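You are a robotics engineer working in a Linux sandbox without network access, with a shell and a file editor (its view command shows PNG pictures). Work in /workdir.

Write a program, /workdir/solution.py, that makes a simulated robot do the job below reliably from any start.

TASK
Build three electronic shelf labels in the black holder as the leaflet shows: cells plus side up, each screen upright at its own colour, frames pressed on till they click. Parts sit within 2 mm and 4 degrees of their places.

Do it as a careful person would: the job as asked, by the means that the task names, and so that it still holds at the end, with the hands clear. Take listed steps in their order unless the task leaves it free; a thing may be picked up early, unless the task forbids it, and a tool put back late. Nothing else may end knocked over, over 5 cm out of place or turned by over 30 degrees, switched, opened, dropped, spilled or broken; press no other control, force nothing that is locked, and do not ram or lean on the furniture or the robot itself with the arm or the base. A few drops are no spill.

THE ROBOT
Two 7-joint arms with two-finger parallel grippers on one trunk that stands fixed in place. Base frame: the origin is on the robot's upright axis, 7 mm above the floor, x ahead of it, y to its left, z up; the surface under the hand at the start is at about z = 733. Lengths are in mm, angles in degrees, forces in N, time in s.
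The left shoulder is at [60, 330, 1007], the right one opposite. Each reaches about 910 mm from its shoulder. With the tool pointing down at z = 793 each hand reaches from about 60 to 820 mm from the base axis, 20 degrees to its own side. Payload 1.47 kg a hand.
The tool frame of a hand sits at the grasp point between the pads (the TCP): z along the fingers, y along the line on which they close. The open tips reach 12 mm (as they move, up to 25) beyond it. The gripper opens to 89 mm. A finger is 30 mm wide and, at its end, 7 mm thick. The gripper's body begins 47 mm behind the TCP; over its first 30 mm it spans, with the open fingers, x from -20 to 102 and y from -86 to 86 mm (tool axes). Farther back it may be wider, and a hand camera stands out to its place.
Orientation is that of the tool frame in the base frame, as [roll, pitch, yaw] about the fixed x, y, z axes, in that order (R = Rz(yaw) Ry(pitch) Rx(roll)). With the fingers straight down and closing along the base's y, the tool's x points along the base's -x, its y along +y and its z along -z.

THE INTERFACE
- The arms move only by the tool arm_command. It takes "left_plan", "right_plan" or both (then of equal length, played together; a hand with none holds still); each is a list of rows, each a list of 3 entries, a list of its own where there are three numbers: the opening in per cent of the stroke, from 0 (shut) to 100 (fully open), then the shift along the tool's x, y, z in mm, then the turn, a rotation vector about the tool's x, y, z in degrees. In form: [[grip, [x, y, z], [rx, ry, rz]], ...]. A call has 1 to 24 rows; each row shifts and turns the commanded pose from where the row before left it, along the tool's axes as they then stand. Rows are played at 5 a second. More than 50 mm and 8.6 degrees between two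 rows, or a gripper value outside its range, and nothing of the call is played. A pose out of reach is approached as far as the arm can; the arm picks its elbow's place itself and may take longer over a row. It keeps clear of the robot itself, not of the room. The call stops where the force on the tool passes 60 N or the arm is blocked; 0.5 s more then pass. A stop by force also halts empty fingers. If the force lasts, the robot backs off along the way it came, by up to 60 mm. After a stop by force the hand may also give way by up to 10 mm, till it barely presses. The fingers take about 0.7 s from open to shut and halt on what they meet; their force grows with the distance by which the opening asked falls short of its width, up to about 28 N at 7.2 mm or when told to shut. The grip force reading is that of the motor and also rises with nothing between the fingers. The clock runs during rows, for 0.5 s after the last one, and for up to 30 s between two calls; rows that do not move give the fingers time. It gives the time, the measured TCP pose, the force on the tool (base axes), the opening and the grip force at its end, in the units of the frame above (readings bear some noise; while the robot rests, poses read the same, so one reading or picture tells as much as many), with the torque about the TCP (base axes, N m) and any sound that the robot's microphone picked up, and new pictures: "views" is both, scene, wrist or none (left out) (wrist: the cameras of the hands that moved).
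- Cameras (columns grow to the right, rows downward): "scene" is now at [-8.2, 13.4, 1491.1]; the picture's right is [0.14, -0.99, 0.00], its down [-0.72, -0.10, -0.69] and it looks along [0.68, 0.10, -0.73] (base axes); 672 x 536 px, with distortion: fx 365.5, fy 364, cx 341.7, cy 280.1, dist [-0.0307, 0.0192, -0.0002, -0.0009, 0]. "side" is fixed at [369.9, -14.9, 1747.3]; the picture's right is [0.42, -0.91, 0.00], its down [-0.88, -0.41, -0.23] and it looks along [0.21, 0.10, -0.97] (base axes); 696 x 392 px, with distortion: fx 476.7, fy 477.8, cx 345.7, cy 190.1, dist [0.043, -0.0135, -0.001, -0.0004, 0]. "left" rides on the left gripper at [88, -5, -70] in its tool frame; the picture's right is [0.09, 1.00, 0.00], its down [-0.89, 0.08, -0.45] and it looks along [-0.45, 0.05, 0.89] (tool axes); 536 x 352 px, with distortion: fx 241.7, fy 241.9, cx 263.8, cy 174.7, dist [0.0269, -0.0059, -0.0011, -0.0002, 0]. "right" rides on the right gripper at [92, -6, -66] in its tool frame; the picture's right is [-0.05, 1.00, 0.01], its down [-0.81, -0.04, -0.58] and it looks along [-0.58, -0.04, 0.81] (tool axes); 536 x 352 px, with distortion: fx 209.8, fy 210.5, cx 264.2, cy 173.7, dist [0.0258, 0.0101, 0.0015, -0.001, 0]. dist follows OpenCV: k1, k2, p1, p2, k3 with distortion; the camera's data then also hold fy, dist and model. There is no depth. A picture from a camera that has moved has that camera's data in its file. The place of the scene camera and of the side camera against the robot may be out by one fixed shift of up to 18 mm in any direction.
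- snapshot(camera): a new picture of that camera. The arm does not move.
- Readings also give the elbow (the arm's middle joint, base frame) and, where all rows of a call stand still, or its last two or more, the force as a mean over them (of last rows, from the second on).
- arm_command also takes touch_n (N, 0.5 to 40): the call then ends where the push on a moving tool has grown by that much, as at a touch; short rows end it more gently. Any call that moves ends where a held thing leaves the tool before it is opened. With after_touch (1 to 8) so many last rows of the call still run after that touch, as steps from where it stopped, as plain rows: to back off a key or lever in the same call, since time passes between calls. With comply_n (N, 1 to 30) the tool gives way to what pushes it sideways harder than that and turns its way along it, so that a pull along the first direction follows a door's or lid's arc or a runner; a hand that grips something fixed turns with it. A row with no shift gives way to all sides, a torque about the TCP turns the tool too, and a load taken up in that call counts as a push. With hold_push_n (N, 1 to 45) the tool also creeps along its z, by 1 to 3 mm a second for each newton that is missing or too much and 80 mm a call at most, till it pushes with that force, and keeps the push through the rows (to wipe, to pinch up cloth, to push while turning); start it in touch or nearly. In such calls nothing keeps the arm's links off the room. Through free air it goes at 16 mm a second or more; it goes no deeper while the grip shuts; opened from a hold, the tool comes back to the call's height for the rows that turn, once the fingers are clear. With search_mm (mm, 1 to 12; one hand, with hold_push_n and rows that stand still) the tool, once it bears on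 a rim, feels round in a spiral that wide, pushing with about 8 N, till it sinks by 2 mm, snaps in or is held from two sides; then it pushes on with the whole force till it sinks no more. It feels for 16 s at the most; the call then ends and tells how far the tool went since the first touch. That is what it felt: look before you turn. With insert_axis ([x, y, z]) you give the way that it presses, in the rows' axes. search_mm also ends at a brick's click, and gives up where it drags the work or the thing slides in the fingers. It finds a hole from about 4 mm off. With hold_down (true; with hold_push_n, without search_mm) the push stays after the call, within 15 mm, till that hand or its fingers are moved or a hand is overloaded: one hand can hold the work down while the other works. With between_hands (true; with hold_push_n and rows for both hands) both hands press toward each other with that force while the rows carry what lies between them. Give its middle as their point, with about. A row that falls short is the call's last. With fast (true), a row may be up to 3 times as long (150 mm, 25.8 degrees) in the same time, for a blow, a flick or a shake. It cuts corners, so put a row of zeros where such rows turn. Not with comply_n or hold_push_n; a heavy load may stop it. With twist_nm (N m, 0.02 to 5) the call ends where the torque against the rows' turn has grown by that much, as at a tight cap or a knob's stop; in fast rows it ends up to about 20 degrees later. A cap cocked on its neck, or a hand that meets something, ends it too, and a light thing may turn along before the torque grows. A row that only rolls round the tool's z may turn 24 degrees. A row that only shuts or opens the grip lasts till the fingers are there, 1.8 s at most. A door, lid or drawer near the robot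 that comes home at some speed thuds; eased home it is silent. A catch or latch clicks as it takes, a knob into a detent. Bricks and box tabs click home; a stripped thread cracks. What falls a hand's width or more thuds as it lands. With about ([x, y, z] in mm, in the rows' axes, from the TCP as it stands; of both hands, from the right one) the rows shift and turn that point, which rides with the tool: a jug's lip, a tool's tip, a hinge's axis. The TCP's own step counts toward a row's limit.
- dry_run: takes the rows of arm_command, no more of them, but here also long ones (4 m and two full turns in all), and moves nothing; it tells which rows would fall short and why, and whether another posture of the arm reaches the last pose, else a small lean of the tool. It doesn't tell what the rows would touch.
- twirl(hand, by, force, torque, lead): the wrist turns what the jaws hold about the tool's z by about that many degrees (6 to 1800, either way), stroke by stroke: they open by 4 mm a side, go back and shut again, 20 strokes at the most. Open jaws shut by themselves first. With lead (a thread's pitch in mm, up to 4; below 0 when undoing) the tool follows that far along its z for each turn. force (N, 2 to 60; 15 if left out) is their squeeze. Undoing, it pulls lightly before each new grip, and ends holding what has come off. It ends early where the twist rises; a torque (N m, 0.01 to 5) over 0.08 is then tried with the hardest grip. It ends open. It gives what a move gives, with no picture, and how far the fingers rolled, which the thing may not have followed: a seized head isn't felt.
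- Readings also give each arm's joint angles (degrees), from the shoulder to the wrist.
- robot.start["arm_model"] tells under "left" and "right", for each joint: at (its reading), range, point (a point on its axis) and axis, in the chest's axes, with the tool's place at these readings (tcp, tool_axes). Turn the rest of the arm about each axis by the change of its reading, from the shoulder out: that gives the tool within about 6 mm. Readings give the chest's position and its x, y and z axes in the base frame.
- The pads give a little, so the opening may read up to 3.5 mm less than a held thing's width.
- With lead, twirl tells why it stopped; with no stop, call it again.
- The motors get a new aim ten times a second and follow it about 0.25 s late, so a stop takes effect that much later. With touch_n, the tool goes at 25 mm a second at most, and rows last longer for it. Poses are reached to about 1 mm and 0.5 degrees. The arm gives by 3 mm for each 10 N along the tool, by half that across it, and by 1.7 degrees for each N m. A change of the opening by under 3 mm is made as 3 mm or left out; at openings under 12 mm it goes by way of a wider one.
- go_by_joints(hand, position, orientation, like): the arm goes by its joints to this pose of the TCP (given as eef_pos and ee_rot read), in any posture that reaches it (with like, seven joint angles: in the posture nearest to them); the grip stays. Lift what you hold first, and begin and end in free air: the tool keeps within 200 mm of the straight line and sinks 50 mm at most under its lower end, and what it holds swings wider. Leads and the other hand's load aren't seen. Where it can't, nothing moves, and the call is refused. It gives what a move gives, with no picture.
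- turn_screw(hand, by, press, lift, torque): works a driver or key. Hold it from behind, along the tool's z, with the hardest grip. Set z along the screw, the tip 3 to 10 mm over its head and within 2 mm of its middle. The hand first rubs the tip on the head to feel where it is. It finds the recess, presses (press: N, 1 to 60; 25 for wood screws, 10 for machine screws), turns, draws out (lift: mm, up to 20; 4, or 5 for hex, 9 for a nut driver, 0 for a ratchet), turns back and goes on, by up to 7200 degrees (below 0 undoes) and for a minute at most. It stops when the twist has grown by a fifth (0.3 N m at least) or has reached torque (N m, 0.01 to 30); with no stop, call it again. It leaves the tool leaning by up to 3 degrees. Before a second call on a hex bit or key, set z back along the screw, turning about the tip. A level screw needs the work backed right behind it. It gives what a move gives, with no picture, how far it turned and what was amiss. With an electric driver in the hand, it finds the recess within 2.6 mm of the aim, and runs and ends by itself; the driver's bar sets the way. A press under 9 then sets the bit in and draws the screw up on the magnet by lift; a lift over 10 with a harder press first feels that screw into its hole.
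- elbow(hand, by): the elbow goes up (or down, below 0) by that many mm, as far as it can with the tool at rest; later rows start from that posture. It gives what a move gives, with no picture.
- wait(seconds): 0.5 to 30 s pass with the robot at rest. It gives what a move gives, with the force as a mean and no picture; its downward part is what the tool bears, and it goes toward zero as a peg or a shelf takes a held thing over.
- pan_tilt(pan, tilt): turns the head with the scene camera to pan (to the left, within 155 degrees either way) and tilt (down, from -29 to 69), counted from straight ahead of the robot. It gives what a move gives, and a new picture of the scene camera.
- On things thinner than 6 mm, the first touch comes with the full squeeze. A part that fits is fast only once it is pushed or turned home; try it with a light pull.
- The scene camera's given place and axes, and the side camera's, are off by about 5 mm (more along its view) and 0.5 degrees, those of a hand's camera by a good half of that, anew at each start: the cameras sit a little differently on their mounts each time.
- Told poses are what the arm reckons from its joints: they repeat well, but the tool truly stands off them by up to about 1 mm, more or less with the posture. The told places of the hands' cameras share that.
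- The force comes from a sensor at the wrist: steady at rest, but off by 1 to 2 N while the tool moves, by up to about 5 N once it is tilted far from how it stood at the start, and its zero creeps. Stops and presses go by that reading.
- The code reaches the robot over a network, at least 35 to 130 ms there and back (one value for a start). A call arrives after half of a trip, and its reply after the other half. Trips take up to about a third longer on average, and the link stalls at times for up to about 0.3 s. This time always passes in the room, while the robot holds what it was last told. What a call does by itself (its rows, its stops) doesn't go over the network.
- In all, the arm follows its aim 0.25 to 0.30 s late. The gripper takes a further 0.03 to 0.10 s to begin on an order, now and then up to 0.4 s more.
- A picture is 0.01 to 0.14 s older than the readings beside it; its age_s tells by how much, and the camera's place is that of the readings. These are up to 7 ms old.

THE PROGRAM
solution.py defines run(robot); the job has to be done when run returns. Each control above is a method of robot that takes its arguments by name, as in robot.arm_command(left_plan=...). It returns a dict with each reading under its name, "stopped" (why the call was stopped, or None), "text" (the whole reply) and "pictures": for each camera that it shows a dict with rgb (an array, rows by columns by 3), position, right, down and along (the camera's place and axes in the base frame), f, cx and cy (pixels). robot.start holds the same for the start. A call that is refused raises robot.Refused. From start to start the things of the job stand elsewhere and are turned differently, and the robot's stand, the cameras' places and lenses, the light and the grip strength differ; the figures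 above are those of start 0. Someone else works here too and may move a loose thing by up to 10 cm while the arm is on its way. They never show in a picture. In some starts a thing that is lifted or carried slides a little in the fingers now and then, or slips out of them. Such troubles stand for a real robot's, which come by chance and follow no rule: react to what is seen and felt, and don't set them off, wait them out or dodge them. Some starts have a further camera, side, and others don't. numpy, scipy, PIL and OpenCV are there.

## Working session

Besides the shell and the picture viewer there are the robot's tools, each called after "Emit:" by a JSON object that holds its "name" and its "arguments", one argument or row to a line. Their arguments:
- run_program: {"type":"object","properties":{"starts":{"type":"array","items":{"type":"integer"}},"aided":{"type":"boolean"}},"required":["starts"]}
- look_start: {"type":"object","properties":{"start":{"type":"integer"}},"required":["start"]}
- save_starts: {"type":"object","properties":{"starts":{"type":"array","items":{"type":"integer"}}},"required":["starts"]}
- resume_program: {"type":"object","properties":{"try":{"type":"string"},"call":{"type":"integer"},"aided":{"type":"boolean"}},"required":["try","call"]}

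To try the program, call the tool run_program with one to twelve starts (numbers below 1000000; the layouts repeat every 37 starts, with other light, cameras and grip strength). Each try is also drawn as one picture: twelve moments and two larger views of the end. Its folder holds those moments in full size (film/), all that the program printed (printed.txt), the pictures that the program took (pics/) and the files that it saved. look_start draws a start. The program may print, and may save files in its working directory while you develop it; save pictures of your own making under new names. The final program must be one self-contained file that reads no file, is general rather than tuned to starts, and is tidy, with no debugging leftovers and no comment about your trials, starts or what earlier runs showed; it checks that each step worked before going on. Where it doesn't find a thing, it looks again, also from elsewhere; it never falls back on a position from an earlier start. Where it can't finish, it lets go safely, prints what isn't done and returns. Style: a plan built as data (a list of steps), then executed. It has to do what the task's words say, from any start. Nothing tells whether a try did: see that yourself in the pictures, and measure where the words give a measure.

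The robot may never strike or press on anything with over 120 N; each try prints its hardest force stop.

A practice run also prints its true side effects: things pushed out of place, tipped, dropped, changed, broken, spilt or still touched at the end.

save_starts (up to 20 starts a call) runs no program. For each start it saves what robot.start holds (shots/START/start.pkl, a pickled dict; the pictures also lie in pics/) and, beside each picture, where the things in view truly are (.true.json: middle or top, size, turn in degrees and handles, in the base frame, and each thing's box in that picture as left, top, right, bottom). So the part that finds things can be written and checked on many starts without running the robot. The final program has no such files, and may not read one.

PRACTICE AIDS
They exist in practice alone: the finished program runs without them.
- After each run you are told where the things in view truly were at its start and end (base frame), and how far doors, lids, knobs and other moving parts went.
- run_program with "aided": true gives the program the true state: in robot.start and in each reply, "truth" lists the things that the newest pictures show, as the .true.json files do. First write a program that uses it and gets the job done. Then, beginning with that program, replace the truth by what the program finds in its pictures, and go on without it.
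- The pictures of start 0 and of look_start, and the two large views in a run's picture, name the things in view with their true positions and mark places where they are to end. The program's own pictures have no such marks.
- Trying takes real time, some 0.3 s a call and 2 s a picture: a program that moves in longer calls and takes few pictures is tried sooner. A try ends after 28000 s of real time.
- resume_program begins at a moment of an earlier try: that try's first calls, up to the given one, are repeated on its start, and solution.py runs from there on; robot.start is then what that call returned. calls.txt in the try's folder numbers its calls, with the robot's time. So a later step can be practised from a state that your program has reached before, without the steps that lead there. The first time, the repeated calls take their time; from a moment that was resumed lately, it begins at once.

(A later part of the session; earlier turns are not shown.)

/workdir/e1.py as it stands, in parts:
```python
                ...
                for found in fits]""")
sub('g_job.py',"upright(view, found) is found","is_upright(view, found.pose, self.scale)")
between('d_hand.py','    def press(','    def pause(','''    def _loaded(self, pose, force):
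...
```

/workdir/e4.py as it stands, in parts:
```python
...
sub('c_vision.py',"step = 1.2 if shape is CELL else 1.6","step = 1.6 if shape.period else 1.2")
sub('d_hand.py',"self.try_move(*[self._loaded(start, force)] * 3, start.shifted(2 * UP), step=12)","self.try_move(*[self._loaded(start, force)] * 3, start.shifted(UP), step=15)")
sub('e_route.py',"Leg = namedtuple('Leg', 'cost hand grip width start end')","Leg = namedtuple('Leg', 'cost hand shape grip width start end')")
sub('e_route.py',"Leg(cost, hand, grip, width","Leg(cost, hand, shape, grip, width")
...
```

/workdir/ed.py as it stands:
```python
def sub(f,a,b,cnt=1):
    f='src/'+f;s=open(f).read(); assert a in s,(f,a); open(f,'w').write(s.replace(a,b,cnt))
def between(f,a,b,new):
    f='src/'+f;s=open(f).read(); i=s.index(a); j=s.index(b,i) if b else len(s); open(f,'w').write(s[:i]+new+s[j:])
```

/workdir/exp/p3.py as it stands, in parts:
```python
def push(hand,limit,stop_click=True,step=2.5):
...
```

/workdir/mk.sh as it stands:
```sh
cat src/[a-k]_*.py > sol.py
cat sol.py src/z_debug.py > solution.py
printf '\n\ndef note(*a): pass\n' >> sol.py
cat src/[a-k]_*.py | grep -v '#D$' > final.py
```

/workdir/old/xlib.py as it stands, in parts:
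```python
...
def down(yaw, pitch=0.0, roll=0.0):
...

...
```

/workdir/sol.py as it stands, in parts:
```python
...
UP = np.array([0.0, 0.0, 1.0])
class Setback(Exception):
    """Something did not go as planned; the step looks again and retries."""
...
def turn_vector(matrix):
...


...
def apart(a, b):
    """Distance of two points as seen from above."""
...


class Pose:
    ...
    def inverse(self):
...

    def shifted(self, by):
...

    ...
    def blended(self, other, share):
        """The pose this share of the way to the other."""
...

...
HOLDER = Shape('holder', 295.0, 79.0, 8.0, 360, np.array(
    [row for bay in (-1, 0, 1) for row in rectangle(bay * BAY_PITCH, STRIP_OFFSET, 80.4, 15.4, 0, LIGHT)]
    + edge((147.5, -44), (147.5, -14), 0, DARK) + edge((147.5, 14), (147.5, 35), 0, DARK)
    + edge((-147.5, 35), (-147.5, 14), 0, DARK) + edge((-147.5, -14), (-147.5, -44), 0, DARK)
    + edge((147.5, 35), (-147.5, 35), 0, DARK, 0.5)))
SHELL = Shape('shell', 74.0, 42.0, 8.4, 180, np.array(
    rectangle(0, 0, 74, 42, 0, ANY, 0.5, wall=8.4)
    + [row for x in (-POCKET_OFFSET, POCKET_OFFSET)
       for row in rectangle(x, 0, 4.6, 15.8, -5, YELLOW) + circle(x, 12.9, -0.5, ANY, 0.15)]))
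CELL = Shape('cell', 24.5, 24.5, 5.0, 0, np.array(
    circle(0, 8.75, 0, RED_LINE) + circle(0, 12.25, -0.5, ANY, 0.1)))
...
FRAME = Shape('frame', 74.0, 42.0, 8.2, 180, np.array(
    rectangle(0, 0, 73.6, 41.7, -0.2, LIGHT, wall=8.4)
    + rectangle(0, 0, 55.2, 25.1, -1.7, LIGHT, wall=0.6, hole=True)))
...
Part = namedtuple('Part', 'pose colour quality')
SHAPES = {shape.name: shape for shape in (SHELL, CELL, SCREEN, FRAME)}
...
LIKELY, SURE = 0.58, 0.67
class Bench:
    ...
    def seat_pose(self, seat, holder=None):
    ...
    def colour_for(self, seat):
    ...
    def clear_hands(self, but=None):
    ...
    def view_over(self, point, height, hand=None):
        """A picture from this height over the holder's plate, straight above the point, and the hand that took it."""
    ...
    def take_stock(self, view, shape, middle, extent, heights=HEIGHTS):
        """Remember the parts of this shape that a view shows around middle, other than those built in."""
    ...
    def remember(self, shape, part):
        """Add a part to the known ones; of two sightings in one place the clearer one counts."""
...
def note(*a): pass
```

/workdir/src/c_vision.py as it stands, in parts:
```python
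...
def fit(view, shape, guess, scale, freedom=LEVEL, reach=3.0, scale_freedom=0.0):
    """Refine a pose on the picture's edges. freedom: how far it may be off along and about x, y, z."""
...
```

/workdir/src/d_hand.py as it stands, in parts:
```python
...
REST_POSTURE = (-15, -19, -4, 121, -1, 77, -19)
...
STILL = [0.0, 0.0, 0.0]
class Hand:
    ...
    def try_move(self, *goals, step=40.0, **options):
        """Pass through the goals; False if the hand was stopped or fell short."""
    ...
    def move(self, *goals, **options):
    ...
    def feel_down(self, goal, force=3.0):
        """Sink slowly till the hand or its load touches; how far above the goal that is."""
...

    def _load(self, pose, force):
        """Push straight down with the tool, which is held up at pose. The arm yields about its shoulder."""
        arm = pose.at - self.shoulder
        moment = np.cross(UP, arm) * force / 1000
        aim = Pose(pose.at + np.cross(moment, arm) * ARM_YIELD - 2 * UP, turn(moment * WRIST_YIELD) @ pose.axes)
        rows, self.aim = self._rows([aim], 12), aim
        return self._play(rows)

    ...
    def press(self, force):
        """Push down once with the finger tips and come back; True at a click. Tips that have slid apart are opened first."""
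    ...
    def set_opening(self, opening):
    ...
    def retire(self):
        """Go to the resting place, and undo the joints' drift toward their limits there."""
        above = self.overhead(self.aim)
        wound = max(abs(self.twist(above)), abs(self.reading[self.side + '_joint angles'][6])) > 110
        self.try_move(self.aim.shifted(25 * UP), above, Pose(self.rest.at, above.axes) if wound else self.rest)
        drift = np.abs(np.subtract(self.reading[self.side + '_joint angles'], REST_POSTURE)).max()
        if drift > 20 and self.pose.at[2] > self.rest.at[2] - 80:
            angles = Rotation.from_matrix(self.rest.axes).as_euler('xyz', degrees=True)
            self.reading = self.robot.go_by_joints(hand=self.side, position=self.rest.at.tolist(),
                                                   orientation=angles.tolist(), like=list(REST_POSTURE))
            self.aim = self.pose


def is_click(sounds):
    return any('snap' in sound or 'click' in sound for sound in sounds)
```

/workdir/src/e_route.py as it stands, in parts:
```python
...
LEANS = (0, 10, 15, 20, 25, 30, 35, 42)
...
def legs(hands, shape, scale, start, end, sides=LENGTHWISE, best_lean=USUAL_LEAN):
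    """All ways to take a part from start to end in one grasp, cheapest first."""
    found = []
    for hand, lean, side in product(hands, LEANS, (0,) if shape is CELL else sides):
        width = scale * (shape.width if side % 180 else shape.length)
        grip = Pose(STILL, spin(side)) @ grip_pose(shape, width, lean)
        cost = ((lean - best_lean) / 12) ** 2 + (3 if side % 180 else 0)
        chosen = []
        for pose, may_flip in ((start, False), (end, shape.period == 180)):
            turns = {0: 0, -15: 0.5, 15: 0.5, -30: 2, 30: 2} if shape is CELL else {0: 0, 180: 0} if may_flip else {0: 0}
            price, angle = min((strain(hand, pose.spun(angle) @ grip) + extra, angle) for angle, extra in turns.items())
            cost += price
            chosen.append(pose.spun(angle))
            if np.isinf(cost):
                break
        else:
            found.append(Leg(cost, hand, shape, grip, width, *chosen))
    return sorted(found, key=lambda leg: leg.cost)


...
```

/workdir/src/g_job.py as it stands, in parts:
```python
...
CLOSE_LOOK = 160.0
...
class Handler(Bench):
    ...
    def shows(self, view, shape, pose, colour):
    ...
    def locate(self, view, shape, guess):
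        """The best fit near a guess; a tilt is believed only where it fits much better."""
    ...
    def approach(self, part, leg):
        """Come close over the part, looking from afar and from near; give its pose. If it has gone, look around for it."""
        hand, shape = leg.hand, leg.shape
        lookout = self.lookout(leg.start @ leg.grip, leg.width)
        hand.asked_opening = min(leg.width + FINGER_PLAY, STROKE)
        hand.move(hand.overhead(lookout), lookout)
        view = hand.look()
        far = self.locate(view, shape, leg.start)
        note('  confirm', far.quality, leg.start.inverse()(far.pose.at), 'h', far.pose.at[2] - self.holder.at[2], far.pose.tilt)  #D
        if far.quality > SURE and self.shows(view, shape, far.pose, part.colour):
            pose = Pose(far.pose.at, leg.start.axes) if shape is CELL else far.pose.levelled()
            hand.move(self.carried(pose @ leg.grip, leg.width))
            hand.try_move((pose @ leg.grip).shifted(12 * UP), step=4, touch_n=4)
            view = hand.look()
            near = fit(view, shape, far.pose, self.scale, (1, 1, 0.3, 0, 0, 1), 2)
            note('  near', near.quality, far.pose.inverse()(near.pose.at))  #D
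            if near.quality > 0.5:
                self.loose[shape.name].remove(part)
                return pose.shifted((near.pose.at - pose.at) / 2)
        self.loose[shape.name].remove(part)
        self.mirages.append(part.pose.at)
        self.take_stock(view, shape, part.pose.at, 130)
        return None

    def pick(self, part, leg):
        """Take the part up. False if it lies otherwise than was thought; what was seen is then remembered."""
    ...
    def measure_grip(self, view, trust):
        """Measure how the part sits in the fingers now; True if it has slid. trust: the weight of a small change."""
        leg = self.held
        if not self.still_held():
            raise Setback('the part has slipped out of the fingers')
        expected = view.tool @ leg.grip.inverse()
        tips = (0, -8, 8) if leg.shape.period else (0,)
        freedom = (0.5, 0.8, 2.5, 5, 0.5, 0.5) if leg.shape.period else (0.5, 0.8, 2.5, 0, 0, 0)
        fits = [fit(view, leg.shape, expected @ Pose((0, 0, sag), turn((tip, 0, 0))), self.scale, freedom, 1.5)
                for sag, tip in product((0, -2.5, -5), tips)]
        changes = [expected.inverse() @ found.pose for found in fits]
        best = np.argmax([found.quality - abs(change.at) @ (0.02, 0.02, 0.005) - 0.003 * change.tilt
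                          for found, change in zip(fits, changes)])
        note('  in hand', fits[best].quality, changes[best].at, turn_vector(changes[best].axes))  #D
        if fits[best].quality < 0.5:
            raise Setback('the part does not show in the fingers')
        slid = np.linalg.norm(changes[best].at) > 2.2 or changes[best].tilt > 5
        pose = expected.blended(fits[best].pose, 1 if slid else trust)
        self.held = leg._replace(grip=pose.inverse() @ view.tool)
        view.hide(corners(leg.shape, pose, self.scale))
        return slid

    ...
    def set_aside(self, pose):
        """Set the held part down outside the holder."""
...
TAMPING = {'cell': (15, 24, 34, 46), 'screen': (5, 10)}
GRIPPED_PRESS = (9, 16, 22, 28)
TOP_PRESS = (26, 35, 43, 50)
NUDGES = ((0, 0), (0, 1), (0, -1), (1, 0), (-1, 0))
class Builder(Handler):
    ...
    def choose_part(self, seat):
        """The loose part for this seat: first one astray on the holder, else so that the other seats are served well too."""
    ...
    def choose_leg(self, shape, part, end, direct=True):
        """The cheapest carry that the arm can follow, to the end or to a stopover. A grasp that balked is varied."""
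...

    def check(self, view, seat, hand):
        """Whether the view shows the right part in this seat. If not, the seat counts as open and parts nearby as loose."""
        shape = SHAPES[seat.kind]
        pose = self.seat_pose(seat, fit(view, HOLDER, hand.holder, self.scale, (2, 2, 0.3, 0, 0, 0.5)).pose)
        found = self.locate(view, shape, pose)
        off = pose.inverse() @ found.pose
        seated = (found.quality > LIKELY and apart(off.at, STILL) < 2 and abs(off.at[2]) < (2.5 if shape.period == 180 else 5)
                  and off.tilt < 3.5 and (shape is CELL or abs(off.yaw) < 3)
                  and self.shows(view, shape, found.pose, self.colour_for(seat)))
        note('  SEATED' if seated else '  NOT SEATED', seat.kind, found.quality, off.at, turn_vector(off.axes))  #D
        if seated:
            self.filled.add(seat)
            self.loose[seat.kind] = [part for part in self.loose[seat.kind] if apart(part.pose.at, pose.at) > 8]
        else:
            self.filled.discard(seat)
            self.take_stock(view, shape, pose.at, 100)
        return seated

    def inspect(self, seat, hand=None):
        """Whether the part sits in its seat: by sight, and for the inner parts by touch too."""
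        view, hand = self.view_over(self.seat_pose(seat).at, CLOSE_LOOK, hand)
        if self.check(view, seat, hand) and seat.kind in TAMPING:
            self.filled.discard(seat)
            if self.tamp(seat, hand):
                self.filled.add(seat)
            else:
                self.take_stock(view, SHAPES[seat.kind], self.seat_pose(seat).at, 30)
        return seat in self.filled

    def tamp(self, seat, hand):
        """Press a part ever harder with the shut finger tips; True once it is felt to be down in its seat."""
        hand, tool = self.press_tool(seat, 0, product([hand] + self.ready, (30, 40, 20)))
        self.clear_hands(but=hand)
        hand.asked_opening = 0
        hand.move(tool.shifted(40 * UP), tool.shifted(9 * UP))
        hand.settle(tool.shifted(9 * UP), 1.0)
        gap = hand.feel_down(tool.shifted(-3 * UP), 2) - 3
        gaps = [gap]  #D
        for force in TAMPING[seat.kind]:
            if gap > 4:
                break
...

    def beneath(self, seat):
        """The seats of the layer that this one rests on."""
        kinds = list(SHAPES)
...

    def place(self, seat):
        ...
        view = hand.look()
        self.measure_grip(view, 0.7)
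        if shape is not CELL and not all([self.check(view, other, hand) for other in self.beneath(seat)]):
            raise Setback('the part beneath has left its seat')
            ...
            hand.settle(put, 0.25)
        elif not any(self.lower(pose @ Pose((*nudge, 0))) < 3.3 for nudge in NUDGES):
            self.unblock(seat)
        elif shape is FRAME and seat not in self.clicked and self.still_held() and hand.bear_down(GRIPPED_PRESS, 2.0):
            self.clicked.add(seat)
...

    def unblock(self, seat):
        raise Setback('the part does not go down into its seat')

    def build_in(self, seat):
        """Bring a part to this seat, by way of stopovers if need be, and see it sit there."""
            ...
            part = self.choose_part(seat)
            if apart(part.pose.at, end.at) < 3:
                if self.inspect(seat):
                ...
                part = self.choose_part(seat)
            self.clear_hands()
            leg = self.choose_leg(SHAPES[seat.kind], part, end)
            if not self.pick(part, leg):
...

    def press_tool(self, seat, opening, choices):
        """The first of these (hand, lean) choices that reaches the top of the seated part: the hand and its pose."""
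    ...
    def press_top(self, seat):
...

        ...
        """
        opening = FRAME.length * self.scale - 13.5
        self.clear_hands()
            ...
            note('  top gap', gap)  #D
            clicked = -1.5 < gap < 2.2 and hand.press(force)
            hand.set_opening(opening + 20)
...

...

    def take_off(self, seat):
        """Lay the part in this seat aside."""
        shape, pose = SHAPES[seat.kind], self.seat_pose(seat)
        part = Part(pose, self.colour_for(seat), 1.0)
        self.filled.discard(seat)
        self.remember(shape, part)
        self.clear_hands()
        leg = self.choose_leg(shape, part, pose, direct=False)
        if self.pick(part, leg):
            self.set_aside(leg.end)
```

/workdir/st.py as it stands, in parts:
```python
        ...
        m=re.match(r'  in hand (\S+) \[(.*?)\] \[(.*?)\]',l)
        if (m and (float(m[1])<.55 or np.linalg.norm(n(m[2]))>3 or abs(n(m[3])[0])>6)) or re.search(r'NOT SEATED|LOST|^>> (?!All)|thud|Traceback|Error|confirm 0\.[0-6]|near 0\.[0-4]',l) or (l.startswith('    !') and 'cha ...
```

```bash
cd /workdir && python - <<'E'
from ed import *
between('g_job.py',"    def check(self","    def beneath(",'''    def check(self, view, seat, hand):
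        """How far off the middle of this seat its part lies. None if it is not there: the seat then counts as open."""
        shape = SHAPES[seat.kind]
        pose = self.seat_pose(seat, fit(view, HOLDER, hand.holder, self.scale, (2, 2, 0.3, 0, 0, 0.5)).pose)
        if seat.kind in TAMPING:
            found, limit = fit(view, shape, pose, self.scale, (3, 3, 0.3, 0, 0, 3), 4), 4.0
        else:
            found, limit = self.locate(view, shape, pose), 2.2
        off = pose.inverse() @ found.pose
        seated = (found.quality > LIKELY and self.shows(view, shape, found.pose, self.colour_for(seat))
                  and max(apart(off.at, STILL), abs(off.at[2]) - 0.5, off.tilt, abs(off.yaw) * (shape is not CELL)) < limit)
        note('  SEATED' if seated else '  NOT SEATED', seat.kind, found.quality, off.at, turn_vector(off.axes))  #D
        if seated:
            self.filled.add(seat)
            self.loose[seat.kind] = [part for part in self.loose[seat.kind] if apart(part.pose.at, pose.at) > 8]
            return (found.pose.at - pose.at) * (1, 1, 0)
        self.filled.discard(seat)
        self.take_stock(view, shape, pose.at, 100)
        return None

    def inspect(self, seat, hand=None):
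        """Whether the part sits in its seat: by sight, and for the inner parts by touch too."""
        view, hand = self.view_over(self.seat_pose(seat).at, CLOSE_LOOK, hand)
        off = self.check(view, seat, hand)
        if off is not None and seat.kind in TAMPING:
            self.doubt(seat)
            if self.tamp(seat, hand, off):
                self.check(view, seat, hand)
        return seat in self.filled

    def doubt(self, *seats):
        """Count the parts in these seats as loose until they have been inspected again."""
        for seat in seats:
            self.filled.discard(seat)
            self.remember(SHAPES[seat.kind], Part(self.seat_pose(seat), self.colour_for(seat), 1.0))

    def tamp(self, seat, hand, off):
        """With the shut finger tips, draw a part over its seat and press it ever harder; True once it is felt to be down."""
        hand, tool = self.press_tool(seat, 0, product([hand] + self.ready, (30, 40, 20)))
        self.clear_hands(but=hand)
        hand.asked_opening = 0
        hand.move(tool.shifted(40 * UP), tool.shifted(9 * UP))
        gaps = [hand.feel_down(tool.shifted(-3 * UP), 2) - 3]
        if gaps[0] > 1 and np.linalg.norm(off) > 1.4:
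            hand.draw(-off)
            note('  DRAW', off)  #D
        for force in TAMPING[seat.kind]:
            hand.press(force)
            hand.try_move(tool.shifted((gaps[-1] + 4) * UP))
            gaps.append(hand.feel_down(tool.shifted(-3 * UP), 2) - 3)
            if not 0.35 * (len(gaps) - 1) < gaps[-1] < 3.7:
                break
        hand.try_move(tool.shifted(25 * UP))
        note('  TAMP', seat.kind, hand.side, 180 - tool.tilt, np.array(gaps))  #D
        return gaps[-1] < 1.1

''')
sub('g_job.py',"""            self.doubt(seat)
            if self.tamp(seat, hand, off):
                self.check(view, seat, hand)
""","""            self.doubt(seat)
            if self.tamp(seat, hand, off):
                self.accept(seat)
""")
sub('g_job.py',"""            self.filled.add(seat)
            self.loose[seat.kind] = [part for part in self.loose[seat.kind] if apart(part.pose.at, pose.at) > 8]
""","""            self.accept(seat)
""")
sub('g_job.py',"    def doubt(self","""    def accept(self, seat):
        self.filled.add(seat)
        self.loose[seat.kind] = [part for part in self.loose[seat.kind] if apart(part.pose.at, self.seat_pose(seat).at) > 8]

    def doubt(self""")
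sub('g_job.py',"""        self.filled.discard(seat)
        self.take_stock(view, shape, pose.at, 100)
""","""        self.filled.discard(seat)
        self.take_stock(view, shape, pose.at, 100)
""")
sub('g_job.py',"""        if seated:
            self.accept(seat)
""","""        self.accept(seat)
        if seated:
""")
sub('g_job.py',"if shape is not CELL and not all([self.check(view, other, hand) for other in self.beneath(seat)]):","if shape is not CELL and any(self.check(view, other, hand) is None for other in self.beneath(seat)):")
sub('g_job.py',"""< 3.3 for nudge in NUDGES):
            self.unblock(seat)
""","""< 4.2 for nudge in NUDGES):
            self.doubt(*self.beneath(seat))
            raise Setback('the part does not go down into its seat')
""")
between('g_job.py',"    def unblock(","    def build_in(","")
sub('g_job.py',"if apart(part.pose.at, end.at) < 3:","if apart(part.pose.at, end.at) < 4:")
sub('g_job.py',"FRAME.length * self.scale - 13.5","(FRAME.length - 15.5) * self.scale")
between('g_job.py',"            clicked = -1.5 < gap","        self.clear_hands()\n        return clicked","""            clicked = gap < 3.5 and hand.press(force)
            hand.set_opening(opening + 22)
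            hand.try_move(tool.shifted(12 * UP), step=6)
            if clicked or gap >= 3.5:
                break
""")
sub('g_job.py',"TOP_PRESS = (26, 35, 43, 50)","TOP_PRESS = (27, 36, 44, 50, 55)")
between('g_job.py',"    def take_off(",None,'''    def take_off(self, seat):
        """Lay the frame aside, so that what lies beneath can be inspected."""
        self.doubt(seat)
        part = self.choose_part(seat)
        self.clear_hands()
        leg = self.choose_leg(FRAME, part, part.pose, direct=False)
        if self.pick(part, leg):
            self.doubt(*self.beneath(seat))
            self.set_aside(leg.end)
''')
sub('g_job.py',"""        if fits[best].quality < 0.5:
            raise Setback('the part does not show in the fingers')
        slid = np.linalg.norm(changes[best].at) > 2.2 or changes[best].tilt > 5
        pose = expected.blended(fits[best].pose, 1 if slid else trust)
""","""        if fits[best].quality < 0.3:
            raise Setback('the part does not show in the fingers')
        clear = fits[best].quality > LIKELY
        slid = clear and (np.linalg.norm(changes[best].at) > 2.2 or changes[best].tilt > 5)
        pose = expected.blended(fits[best].pose, 1 if slid else trust * clear)
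""")
sub('d_hand.py',"    def _load(self",'''    def draw(self, shift):
        """Draw what the finger tips touch along, with a light push."""
        start = self.aim
        self.try_move(start.shifted(-2 * UP), start.shifted(shift - 2.5 * UP), start.shifted(shift), step=1.0)

    def _load(self''')
between('d_hand.py',"            self.reading = self.robot.go_by_joints","\n\ndef is_click","""            try:
                self.reading = self.robot.go_by_joints(hand=self.side, position=self.rest.at.tolist(),
                                                       orientation=angles.tolist(), like=list(REST_POSTURE))
                self.aim = self.pose
            except self.robot.Refused:
                self.try_move(self.rest)
""")
sub('e_route.py',"""product(hands, LEANS, (0,) if shape is CELL else sides)""","""product(hands, LEANS[shape is SHELL:], (0,) if shape is CELL else sides)""")
E
sh mk.sh && python -c "import sol" && sed -n '/def check/,/def tamp/p' src/g_job.py | sed -n 8,22p
```

```text
            found, limit = self.locate(view, shape, pose), 2.2
        off = pose.inverse() @ found.pose
        seated = (found.quality > LIKELY and self.shows(view, shape, found.pose, self.colour_for(seat))
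                  and max(apart(off.at, STILL), abs(off.at[2]) - 0.5, off.tilt, abs(off.yaw) * (shape is not CELL)) < limit)
        note('  SEATED' if seated else '  NOT SEATED', seat.kind, found.quality, off.at, turn_vector(off.axes))  #D
        self.accept(seat)
        if seated:
            return (found.pose.at - pose.at) * (1, 1, 0)
        self.filled.discard(seat)
        self.take_stock(view, shape, pose.at, 100)
        return None

    def inspect(self, seat, hand=None):
        """Whether the part sits in its seat: by sight, and for the inner parts by touch too."""
        view, hand = self.view_over(self.seat_pose(seat).at, CLOSE_LOOK, hand)
```

```bash
cd /workdir && python - <<'E'
from ed import *
sub('g_job.py',"""        self.accept(seat)
        if seated:
""","""        self.forget(shape, pose.at)
        if seated:
            self.filled.add(seat)
""")
between('g_job.py',"    def accept(","    def doubt(","")
sub('g_job.py',"""                self.accept(seat)
""","""                self.forget(SHAPES[seat.kind], self.seat_pose(seat).at)
                self.filled.add(seat)
""")
open('src/f_bench.py','a').write('''
    def forget(self, shape, point):
        self.loose[shape.name] = [part for part in self.loose[shape.name] if apart(part.pose.at, point) > 8]
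''')
sub('g_job.py',"self.loose[shape.name].remove(part)","self.forget(shape, part.pose.at)",9)
E
sh mk.sh && python -c "import sol"; sed -i "s/'snap' not in l)/'snap' not in l and not (step[:2]=='pr' and 'held thing' in l))/; s/NOT SEATED|/NOT SEATED|DRAW|/" st.py
```

```text
(no output)
```

Emit:
{"name": "run_program", "arguments": {
  "starts": [28,48,49,52,54,55,56,60,68,69]
}}

```text
start 28: the program ran to its end; ended at 1013 s after 704 calls; force stops 0; side effects: none; picture: runs/038_start28/film.png
truly, at the start (base frame, mm): label back shell middle [424.0, 180.0, 745.0], turned -94.0 degrees; coin cell middle [589.0, 162.0, 756.0], turned 124.0 degrees; coin cell middle [610.0, -258.0, 756.0], turned -122.0 degrees; white price screen middle [523.0, 27.0, 756.0], turned 75.0 degrees; label back shell middle [445.0, 60.0, 745.0], turned -85.0 degrees; coin cell middle [645.0, 172.0, 756.0], turned -98.0 degrees; coin cell middle [663.0, -267.0, 756.0], turned 114.0 degrees; yellow price screen middle [552.0, -74.0, 756.0], turned 80.0 degrees; label back shell middle [436.0, -64.0, 745.0], turned -106.0 degrees; coin cell middle [696.0, 178.0, 756.0], turned -65.0 degrees; coin cell middle [719.0, -273.0, 756.0], turned -118.0 degrees; red price screen middle [584.0, -170.0, 756.0], turned 116.0 degrees; label front frame middle [435.0, -203.0, 743.0], turned 142.0 degrees; label front frame middle [456.0, -314.0, 743.0], turned -125.0 degrees; label front frame middle [537.0, -290.0, 743.0], turned -84.0 degrees; screen board middle [554.0, -69.0, 746.0], turned -73.0 degrees
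truly, at the end (base frame, mm): label back shell middle [679.0, -140.0, 754.0], turned -88.0 degrees; coin cell middle [674.0, -21.0, 754.0], turned 103.0 degrees; coin cell middle [678.0, -124.0, 754.0], turned -97.0 degrees; white price screen middle [670.0, 65.0, 759.0], turned -88.0 degrees; label back shell middle [675.0, -37.0, 754.0], turned -87.0 degrees; coin cell middle [670.0, 81.0, 754.0], turned -120.0 degrees; coin cell middle [675.0, -52.0, 754.0], turned 137.0 degrees; yellow price screen middle [675.0, -37.0, 759.0], turned -88.0 degrees; label back shell middle [670.0, 66.0, 754.0], turned -88.0 degrees; coin cell middle [679.0, -155.0, 754.0], turned -100.0 degrees; coin cell middle [671.0, 50.0, 754.0], turned -97.0 degrees; red price screen middle [679.0, -140.0, 759.0], turned -88.0 degrees; label front frame middle [679.0, -140.0, 761.0], turned 92.0 degrees; label front frame middle [670.0, 66.0, 761.0], turned -88.0 degrees; label front frame middle [675.0, -37.0, 761.0], turned -87.0 degrees; green header board middle [454.0, -489.0, 778.0], turned -94.0 degrees
All three labels are built and their frames have clicked.

start 48: the program ran to its end; ended at 847 s after 597 calls; force stops 0; side effects: none; picture: runs/038_start48/film.png
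truly, at the start (base frame, mm): label back shell middle [503.0, 194.0, 755.0], turned -96.0 degrees; coin cell middle [646.0, 161.0, 766.0], turned 94.0 degrees; coin cell middle [570.0, -276.0, 766.0], turned -126.0 degrees; white price screen middle [585.0, 79.0, 766.0], turned -110.0 degrees; label back shell middle [454.0, 87.0, 755.0], turned -92.0 degrees; coin cell middle [700.0, 160.0, 766.0], turned 57.0 degrees; coin cell middle [620.0, -302.0, 766.0], turned -120.0 degrees; yellow price screen middle [550.0, -9.0, 766.0], turned -79.0 degrees; label back shell middle [441.0, -39.0, 755.0], turned -118.0 degrees; coin cell middle [757.0, 149.0, 766.0], turned -70.0 degrees; coin cell middle [670.0, -330.0, 766.0], turned -116.0 degrees; red price screen middle [515.0, -113.0, 766.0], turned 66.0 degrees; label front frame middle [443.0, -143.0, 753.0], turned -81.0 degrees; label front frame middle [393.0, -248.0, 753.0], turned -93.0 degrees; label front frame middle [491.0, -240.0, 753.0], turned 86.0 degrees; thumb nut middle [472.0, -349.0, 756.0], turned -48.0 degrees
truly, at the end (base frame, mm): label back shell middle [655.0, -173.0, 763.0], turned -101.0 degrees; coin cell middle [693.0, 13.0, 763.0], turned 68.0 degrees; white price screen middle [696.0, 28.0, 769.0], turned -101.0 degrees; label back shell middle [675.0, -72.0, 763.0], turned -101.0 degrees; coin cell middle [699.0, 43.0, 763.0], turned 32.0 degrees; coin cell middle [652.0, -188.0, 763.0], turned -94.0 degrees; yellow price screen middle [676.0, -72.0, 769.0], turned -101.0 degrees; label back shell middle [696.0, 28.0, 763.0], turned -101.0 degrees; coin cell middle [679.0, -57.0, 763.0], turned -93.0 degrees; coin cell middle [672.0, -87.0, 763.0], turned -91.0 degrees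; red price screen middle [654.0, -173.0, 769.0], turned -101.0 degrees; label front frame middle [675.0, -72.0, 771.0], turned -101.0 degrees; label front frame middle [696.0, 28.0, 771.0], turned -101.0 degrees; label front frame middle [655.0, -173.0, 771.0], turned 78.0 degrees; green header board middle [375.0, -470.0, 787.0], turned -112.0 degrees; sign post middle [572.0, -401.0, 837.0], turned -98.0 degrees
All three labels are built and their frames have clicked.

start 49: the program ran to its end; ended at 823 s after 600 calls; force stops 0; side effects: none; picture: runs/038_start49/film.png
truly, at the start (base frame, mm): label back shell middle [535.0, 104.0, 754.0], turned -130.0 degrees; coin cell middle [618.0, 110.0, 766.0], turned 92.0 degrees; coin cell middle [557.0, -349.0, 766.0], turned -89.0 degrees; white price screen middle [594.0, -205.0, 765.0], turned -117.0 degrees; label back shell middle [474.0, -151.0, 754.0], turned -137.0 degrees; coin cell middle [676.0, 105.0, 766.0], turned -79.0 degrees; coin cell middle [613.0, -367.0, 766.0], turned 82.0 degrees; yellow price screen middle [628.0, -108.0, 765.0], turned -99.0 degrees; label back shell middle [540.0, -86.0, 754.0], turned -125.0 degrees; coin cell middle [733.0, 96.0, 766.0], turned 86.0 degrees; coin cell middle [663.0, -382.0, 766.0], turned -105.0 degrees; red price screen middle [665.0, -17.0, 765.0], turned 76.0 degrees; label front frame middle [566.0, 32.0, 752.0], turned -117.0 degrees; label front frame middle [401.0, -280.0, 752.0], turned 60.0 degrees; label front frame middle [443.0, -337.0, 752.0], turned -101.0 degrees; cell board middle [674.0, 101.0, 756.0], turned -95.0 degrees
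truly, at the end (base frame, mm): label back shell middle [725.0, -49.0, 761.0], turned -105.0 degrees; coin cell middle [707.0, -124.0, 762.0], turned 67.0 degrees; coin cell middle [684.0, -210.0, 762.0], turned -58.0 degrees; white price screen middle [725.0, -49.0, 767.0], turned -104.0 degrees; label back shell middle [703.0, -137.0, 761.0], turned -105.0 degrees; coin cell middle [677.0, -237.0, 762.0], turned -112.0 degrees; coin cell middle [721.0, -62.0, 762.0], turned 109.0 degrees; yellow price screen middle [703.0, -137.0, 767.0], turned -105.0 degrees; label back shell middle [681.0, -223.0, 761.0], turned -105.0 degrees; coin cell middle [729.0, -36.0, 762.0], turned 62.0 degrees; coin cell middle [700.0, -150.0, 762.0], turned -78.0 degrees; red price screen middle [681.0, -223.0, 767.0], turned -105.0 degrees; label front frame middle [703.0, -137.0, 768.0], turned -105.0 degrees; label front frame middle [725.0, -49.0, 768.0], turned 75.0 degrees; label front frame middle [681.0, -223.0, 768.0], turned -104.0 degrees; green header board middle [364.0, -517.0, 787.0], turned -106.0 degrees
All three labels are built and their frames have clicked.

start 52: the program ran to its end; ended at 936 s after 663 calls; force stops 0; side effects: none; picture: runs/038_start52/film.png
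truly, at the start (base frame, mm): label back shell middle [481.0, 219.0, 751.0], turned -84.0 degrees; coin cell middle [682.0, 226.0, 763.0], turned -96.0 degrees; coin cell middle [590.0, -301.0, 763.0], turned -79.0 degrees; white price screen middle [543.0, 51.0, 763.0], turned 97.0 degrees; label back shell middle [447.0, 117.0, 751.0], turned -97.0 degrees; coin cell middle [745.0, 216.0, 763.0], turned -132.0 degrees; coin cell middle [650.0, -288.0, 763.0], turned -87.0 degrees; yellow price screen middle [576.0, -157.0, 763.0], turned -96.0 degrees; label back shell middle [477.0, -10.0, 751.0], turned -118.0 degrees; coin cell middle [806.0, 204.0, 763.0], turned -83.0 degrees; coin cell middle [713.0, -277.0, 763.0], turned -63.0 degrees; red price screen middle [561.0, -63.0, 763.0], turned 125.0 degrees; label front frame middle [435.0, -122.0, 749.0], turned -128.0 degrees; label front frame middle [454.0, -309.0, 749.0], turned -177.0 degrees; label front frame middle [467.0, -230.0, 749.0], turned -95.0 degrees; screen board middle [562.0, -58.0, 753.0], turned -80.0 degrees
truly, at the end (base frame, mm): label back shell middle [677.0, -105.0, 759.0], turned -93.0 degrees; coin cell middle [681.0, -3.0, 759.0], turned -120.0 degrees; coin cell middle [677.0, -118.0, 759.0], turned -48.0 degrees; white price screen middle [685.0, 72.0, 764.0], turned -92.0 degrees; label back shell middle [685.0, 73.0, 759.0], turned -93.0 degrees; coin cell middle [684.0, 59.0, 759.0], turned -156.0 degrees; coin cell middle [680.0, -30.0, 759.0], turned -58.0 degrees; yellow price screen middle [681.0, -17.0, 764.0], turned -93.0 degrees; label back shell middle [681.0, -17.0, 759.0], turned -93.0 degrees; coin cell middle [685.0, 86.0, 759.0], turned -101.0 degrees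; coin cell middle [678.0, -91.0, 759.0], turned -36.0 degrees; red price screen middle [677.0, -105.0, 764.0], turned -93.0 degrees; label front frame middle [685.0, 73.0, 765.0], turned -93.0 degrees; label front frame middle [677.0, -105.0, 765.0], turned -92.0 degrees; label front frame middle [681.0, -17.0, 765.0], turned -93.0 degrees; green header board middle [426.0, -459.0, 784.0], turned -80.0 degrees
fit a screen in label 3: the left hand fell short
All three labels are built and their frames have clicked.

start 54: the program ran to its end; ended at 589 s after 429 calls; force stops 0; side effects: none; picture: runs/038_start54/film.png
truly, at the start (base frame, mm): label back shell middle [480.0, 200.0, 756.0], turned -83.0 degrees; coin cell middle [610.0, 184.0, 767.0], turned 86.0 degrees; coin cell middle [637.0, -298.0, 767.0], turned 109.0 degrees; white price screen middle [596.0, -156.0, 768.0], turned 74.0 degrees; label back shell middle [477.0, 101.0, 756.0], turned -83.0 degrees; coin cell middle [662.0, 174.0, 767.0], turned 59.0 degrees; coin cell middle [694.0, -296.0, 767.0], turned 100.0 degrees; yellow price screen middle [564.0, 49.0, 768.0], turned 99.0 degrees; label back shell middle [453.0, 3.0, 756.0], turned -91.0 degrees; coin cell middle [718.0, 166.0, 767.0], turned 85.0 degrees; coin cell middle [750.0, -296.0, 767.0], turned 72.0 degrees; red price screen middle [576.0, -51.0, 768.0], turned 79.0 degrees; label front frame middle [448.0, -91.0, 754.0], turned -164.0 degrees; label front frame middle [418.0, -199.0, 754.0], turned -93.0 degrees; label front frame middle [497.0, -284.0, 754.0], turned -5.0 degrees; thumb nut middle [498.0, -349.0, 757.0], turned -140.0 degrees
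truly, at the end (base frame, mm): label back shell middle [682.0, -140.0, 764.0], turned -96.0 degrees; coin cell middle [694.0, -31.0, 764.0], turned 57.0 degrees; coin cell middle [684.0, -125.0, 764.0], turned 137.0 degrees; white price screen middle [596.0, -156.0, 768.0], turned 74.0 degrees; label back shell middle [692.0, -45.0, 764.0], turned -96.0 degrees; coin cell middle [704.0, 65.0, 764.0], turned 34.0 degrees; coin cell middle [693.0, -256.0, 752.0], turned 123.0 degrees; yellow price screen middle [564.0, 49.0, 768.0], turned 99.0 degrees; label back shell middle [702.0, 50.0, 764.0], turned -96.0 degrees; coin cell middle [701.0, 36.0, 764.0], turned 60.0 degrees; coin cell middle [691.0, -60.0, 764.0], turned 94.0 degrees; red price screen middle [576.0, -51.0, 768.0], turned 79.0 degrees; label front frame middle [448.0, -91.0, 754.0], turned -164.0 degrees; label front frame middle [418.0, -199.0, 754.0], turned -93.0 degrees; label front frame middle [497.0, -284.0, 754.0], turned -5.0 degrees; green header board middle [406.0, -428.0, 789.0], turned -105.0 degrees
fit a cell in label 3: stopped in row 5 (right hand): the held thing left the tool; the commanded pose is now 
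fit a cell in label 3: the fingers met something beside the part
fit a cell in label 3: the fingers met something beside the part
fit a cell in label 3: the fingers met something beside the part
fit a cell in label 3: the fingers met something beside the part
fit a cell in label 3: the fingers met something beside the part
fit a cell in label 3: the fingers met something beside the part
Not done: fit a cell in label 3; fit a screen in label 1; fit a screen in label 2; fit a screen in label 3; fi

start 55: the program ran to its end; ended at 850 s after 606 calls; force stops 0; side effects: none; picture: runs/038_start55/film.png
truly, at the start (base frame, mm): label back shell middle [437.0, 219.0, 750.0], turned -88.0 degrees; coin cell middle [614.0, 206.0, 761.0], turned -77.0 degrees; coin cell middle [601.0, -277.0, 761.0], turned -68.0 degrees; white price screen middle [558.0, 148.0, 763.0], turned 67.0 degrees; label back shell middle [471.0, 113.0, 750.0], turned -51.0 degrees; coin cell middle [671.0, 220.0, 761.0], turned -87.0 degrees; coin cell middle [657.0, -258.0, 761.0], turned -90.0 degrees; yellow price screen middle [570.0, -54.0, 763.0], turned 91.0 degrees; label back shell middle [437.0, 9.0, 750.0], turned -92.0 degrees; coin cell middle [731.0, 236.0, 761.0], turned 106.0 degrees; coin cell middle [709.0, -235.0, 761.0], turned -58.0 degrees; red price screen middle [556.0, 47.0, 763.0], turned 93.0 degrees; label front frame middle [463.0, -67.0, 748.0], turned 172.0 degrees; label front frame middle [436.0, -279.0, 748.0], turned -145.0 degrees; label front frame middle [483.0, -170.0, 748.0], turned -104.0 degrees; thumb nut middle [543.0, -315.0, 751.0], turned -97.0 degrees
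truly, at the end (base frame, mm): label back shell middle [672.0, -87.0, 758.0], turned -90.0 degrees; coin cell middle [672.0, 82.0, 758.0], turned -99.0 degrees; white price screen middle [672.0, 94.0, 763.0], turned -90.0 degrees; label back shell middle [672.0, 4.0, 758.0], turned -90.0 degrees; coin cell middle [672.0, 108.0, 758.0], turned -106.0 degrees; coin cell middle [672.0, -10.0, 758.0], turned -63.0 degrees; yellow price screen middle [672.0, 3.0, 763.0], turned -90.0 degrees; label back shell middle [672.0, 95.0, 758.0], turned -90.0 degrees; coin cell middle [672.0, 17.0, 758.0], turned 81.0 degrees; coin cell middle [672.0, -74.0, 758.0], turned -33.0 degrees; red price screen middle [672.0, -88.0, 763.0], turned -91.0 degrees; label front frame middle [672.0, 4.0, 765.0], turned 90.0 degrees; label front frame middle [672.0, 95.0, 765.0], turned -90.0 degrees; label front frame middle [672.0, -87.0, 765.0], turned -90.0 degrees; green header board middle [440.0, -452.0, 785.0], turned -89.0 degrees; header block middle [440.0, -452.0, 755.0], turned -89.0 degrees
All three labels are built and their frames have clicked.

start 56: the program ran to its end; ended at 861 s after 626 calls; force stops 0; side effects: none; picture: runs/038_start56/film.png
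truly, at the start (base frame, mm): label back shell middle [561.0, 216.0, 755.0], turned -114.0 degrees; coin cell middle [656.0, 244.0, 765.0], turned 86.0 degrees; coin cell middle [641.0, -258.0, 765.0], turned 79.0 degrees; white price screen middle [617.0, 151.0, 767.0], turned -105.0 degrees; label back shell middle [520.0, 129.0, 755.0], turned -116.0 degrees; coin cell middle [709.0, 246.0, 765.0], turned -72.0 degrees; coin cell middle [700.0, -260.0, 765.0], turned 100.0 degrees; yellow price screen middle [605.0, 43.0, 767.0], turned 93.0 degrees; label back shell middle [510.0, 10.0, 755.0], turned -113.0 degrees; coin cell middle [772.0, 251.0, 765.0], turned -70.0 degrees; coin cell middle [754.0, -256.0, 765.0], turned 100.0 degrees; red price screen middle [587.0, -52.0, 767.0], turned 54.0 degrees; label front frame middle [488.0, -90.0, 753.0], turned 143.0 degrees; label front frame middle [499.0, -226.0, 753.0], turned -82.0 degrees; label front frame middle [573.0, -170.0, 753.0], turned 57.0 degrees; screen board middle [602.0, 46.0, 756.0], turned -99.0 degrees
truly, at the end (base frame, mm): label back shell middle [764.0, 83.0, 763.0], turned -98.0 degrees; coin cell middle [766.0, 97.0, 763.0], turned 54.0 degrees; coin cell middle [740.0, -96.0, 763.0], turned 109.0 degrees; white price screen middle [764.0, 83.0, 768.0], turned -98.0 degrees; label back shell middle [751.0, -14.0, 763.0], turned -98.0 degrees; coin cell middle [763.0, 68.0, 763.0], turned -105.0 degrees; coin cell middle [735.0, -125.0, 763.0], turned 127.0 degrees; yellow price screen middle [751.0, -14.0, 769.0], turned -98.0 degrees; label back shell middle [738.0, -110.0, 763.0], turned -98.0 degrees; coin cell middle [753.0, 0.0, 763.0], turned -97.0 degrees; coin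 cell middle [749.0, -28.0, 763.0], turned 126.0 degrees; red price screen middle [738.0, -110.0, 768.0], turned -98.0 degrees; label front frame middle [751.0, -14.0, 770.0], turned 83.0 degrees; label front frame middle [738.0, -110.0, 770.0], turned -98.0 degrees; label front frame middle [764.0, 83.0, 770.0], turned 82.0 degrees; green header board middle [452.0, -398.0, 791.0], turned -99.0 degrees
All three labels are built and their frames have clicked.

start 60: the program ran to its end; ended at 915 s after 655 calls; force stops 0; side effects: none; picture: runs/038_start60/film.png
truly, at the start (base frame, mm): label back shell middle [531.0, 136.0, 753.0], turned -103.0 degrees; coin cell middle [602.0, 147.0, 766.0], turned 76.0 degrees; coin cell middle [576.0, -355.0, 766.0], turned -139.0 degrees; white price screen middle [523.0, -220.0, 765.0], turned -108.0 degrees; label back shell middle [475.0, -64.0, 753.0], turned -103.0 degrees; coin cell middle [644.0, 117.0, 766.0], turned 61.0 degrees; coin cell middle [634.0, -372.0, 766.0], turned -110.0 degrees; yellow price screen middle [539.0, -125.0, 765.0], turned -97.0 degrees; label back shell middle [369.0, -110.0, 753.0], turned -86.0 degrees; coin cell middle [698.0, 90.0, 766.0], turned -114.0 degrees; coin cell middle [681.0, -385.0, 766.0], turned -130.0 degrees; red price screen middle [562.0, -29.0, 765.0], turned 94.0 degrees; label front frame middle [439.0, -232.0, 751.0], turned 102.0 degrees; label front frame middle [356.0, -309.0, 751.0], turned -127.0 degrees; label front frame middle [461.0, -331.0, 751.0], turned 98.0 degrees; sign post middle [534.0, -432.0, 830.0], turned -97.0 degrees
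truly, at the end (base frame, mm): label back shell middle [638.0, 11.0, 761.0], turned -98.0 degrees; coin cell middle [614.0, -164.0, 762.0], turned 50.0 degrees; coin cell middle [627.0, -69.0, 762.0], turned -108.0 degrees; white price screen middle [638.0, 11.0, 767.0], turned -98.0 degrees; label back shell middle [612.0, -179.0, 761.0], turned -97.0 degrees; coin cell middle [636.0, -3.0, 762.0], turned 38.0 degrees; coin cell middle [623.0, -98.0, 762.0], turned -87.0 degrees; yellow price screen middle [625.0, -83.0, 767.0], turned -97.0 degrees; label back shell middle [625.0, -83.0, 761.0], turned -97.0 degrees; coin cell middle [639.0, 25.0, 762.0], turned -123.0 degrees; coin cell middle [611.0, -193.0, 762.0], turned -106.0 degrees; red price screen middle [613.0, -178.0, 767.0], turned -97.0 degrees; label front frame middle [625.0, -83.0, 769.0], turned 83.0 degrees; label front frame middle [638.0, 11.0, 769.0], turned -98.0 degrees; label front frame middle [612.0, -179.0, 769.0], turned 83.0 degrees; sign post middle [534.0, -432.0, 830.0], turned -97.0 degrees
All three labels are built and their frames have clicked.

start 68: the program ran to its end; ended at 1009 s after 659 calls; force stops 0; side effects: none; picture: runs/038_start68/film.png
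truly, at the start (base frame, mm): label back shell middle [486.0, 244.0, 746.0], turned -69.0 degrees; coin cell middle [595.0, 255.0, 757.0], turned 102.0 degrees; coin cell middle [713.0, -131.0, 757.0], turned -95.0 degrees; white price screen middle [639.0, 49.0, 759.0], turned 84.0 degrees; label back shell middle [502.0, -63.0, 746.0], turned 92.0 degrees; coin cell middle [653.0, 277.0, 757.0], turned -88.0 degrees; coin cell middle [769.0, -115.0, 757.0], turned 105.0 degrees; yellow price screen middle [598.0, 147.0, 759.0], turned -75.0 degrees; label back shell middle [465.0, 145.0, 746.0], turned -72.0 degrees; coin cell middle [704.0, 296.0, 757.0], turned -48.0 degrees; coin cell middle [827.0, -103.0, 757.0], turned 117.0 degrees; red price screen middle [667.0, -39.0, 759.0], turned 97.0 degrees; label front frame middle [488.0, 48.0, 744.0], turned 89.0 degrees; label front frame middle [552.0, -220.0, 744.0], turned 175.0 degrees; label front frame middle [612.0, -137.0, 744.0], turned 24.0 degrees; cell board middle [652.0, 277.0, 747.0], turned -71.0 degrees
truly, at the end (base frame, mm): label back shell middle [717.0, 173.0, 754.0], turned -80.0 degrees; coin cell middle [730.0, 94.0, 754.0], turned 74.0 degrees; coin cell middle [752.0, -26.0, 754.0], turned -71.0 degrees; white price screen middle [716.0, 173.0, 759.0], turned -80.0 degrees; label back shell middle [749.0, -12.0, 754.0], turned 100.0 degrees; coin cell middle [714.0, 187.0, 754.0], turned -110.0 degrees; coin cell middle [747.0, 2.0, 754.0], turned 128.0 degrees; yellow price screen middle [733.0, 81.0, 759.0], turned -80.0 degrees; label back shell middle [733.0, 81.0, 754.0], turned -80.0 degrees; coin cell middle [719.0, 159.0, 754.0], turned -71.0 degrees; coin cell middle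 [735.0, 67.0, 754.0], turned 124.0 degrees; red price screen middle [749.0, -12.0, 759.0], turned -80.0 degrees; label front frame middle [733.0, 81.0, 761.0], turned 100.0 degrees; label front frame middle [749.0, -12.0, 761.0], turned 100.0 degrees; label front frame middle [717.0, 173.0, 761.0], turned 100.0 degrees; folded blue t-shirt middle [580.0, 495.0, 770.0], turned -79.0 degrees
All three labels are built and their frames have clicked.

start 69: the program ran to its end; ended at 987 s after 674 calls; force stops 0; side effects: none; picture: runs/038_start69/film.png
truly, at the start (base frame, mm): label back shell middle [535.0, -230.0, 748.0], turned -113.0 degrees; coin cell middle [615.0, 227.0, 758.0], turned 100.0 degrees; coin cell middle [690.0, -192.0, 758.0], turned -88.0 degrees; white price screen middle [678.0, -83.0, 758.0], turned 115.0 degrees; label back shell middle [525.0, -55.0, 748.0], turned -131.0 degrees; coin cell middle [674.0, 248.0, 758.0], turned -42.0 degrees; coin cell middle [751.0, -175.0, 758.0], turned 110.0 degrees; yellow price screen middle [610.0, 121.0, 758.0], turned -100.0 degrees; label back shell middle [561.0, 59.0, 748.0], turned -76.0 degrees; coin cell middle [728.0, 275.0, 758.0], turned 127.0 degrees; coin cell middle [811.0, -160.0, 758.0], turned -67.0 degrees; red price screen middle [647.0, 19.0, 758.0], turned 99.0 degrees; label front frame middle [484.0, 131.0, 746.0], turned 89.0 degrees; label front frame middle [601.0, -164.0, 746.0], turned -74.0 degrees; label front frame middle [488.0, 232.0, 746.0], turned -79.0 degrees; thumb nut middle [590.0, -325.0, 748.0], turned -59.0 degrees
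truly, at the end (base frame, mm): label back shell middle [749.0, -40.0, 756.0], turned -84.0 degrees; coin cell middle [728.0, 162.0, 756.0], turned 67.0 degrees; coin cell middle [748.0, -26.0, 756.0], turned -56.0 degrees; white price screen middle [729.0, 148.0, 761.0], turned -84.0 degrees; label back shell middle [729.0, 148.0, 756.0], turned -84.0 degrees; coin cell middle [738.0, 68.0, 756.0], turned -56.0 degrees; coin cell middle [742.0, 39.0, 756.0], turned 143.0 degrees; yellow price screen middle [740.0, 54.0, 761.0], turned -84.0 degrees; label back shell middle [740.0, 54.0, 756.0], turned -84.0 degrees; coin cell middle [731.0, 134.0, 756.0], turned 105.0 degrees; coin cell middle [751.0, -54.0, 756.0], turned -37.0 degrees; red price screen middle [750.0, -40.0, 761.0], turned -84.0 degrees; label front frame middle [740.0, 54.0, 763.0], turned 96.0 degrees; label front frame middle [749.0, -40.0, 763.0], turned -84.0 degrees; label front frame middle [729.0, 148.0, 763.0], turned -84.0 degrees; green header board middle [574.0, -464.0, 782.0], turned -100.0 degrees
All three labels are built and their frames have clicked.
```

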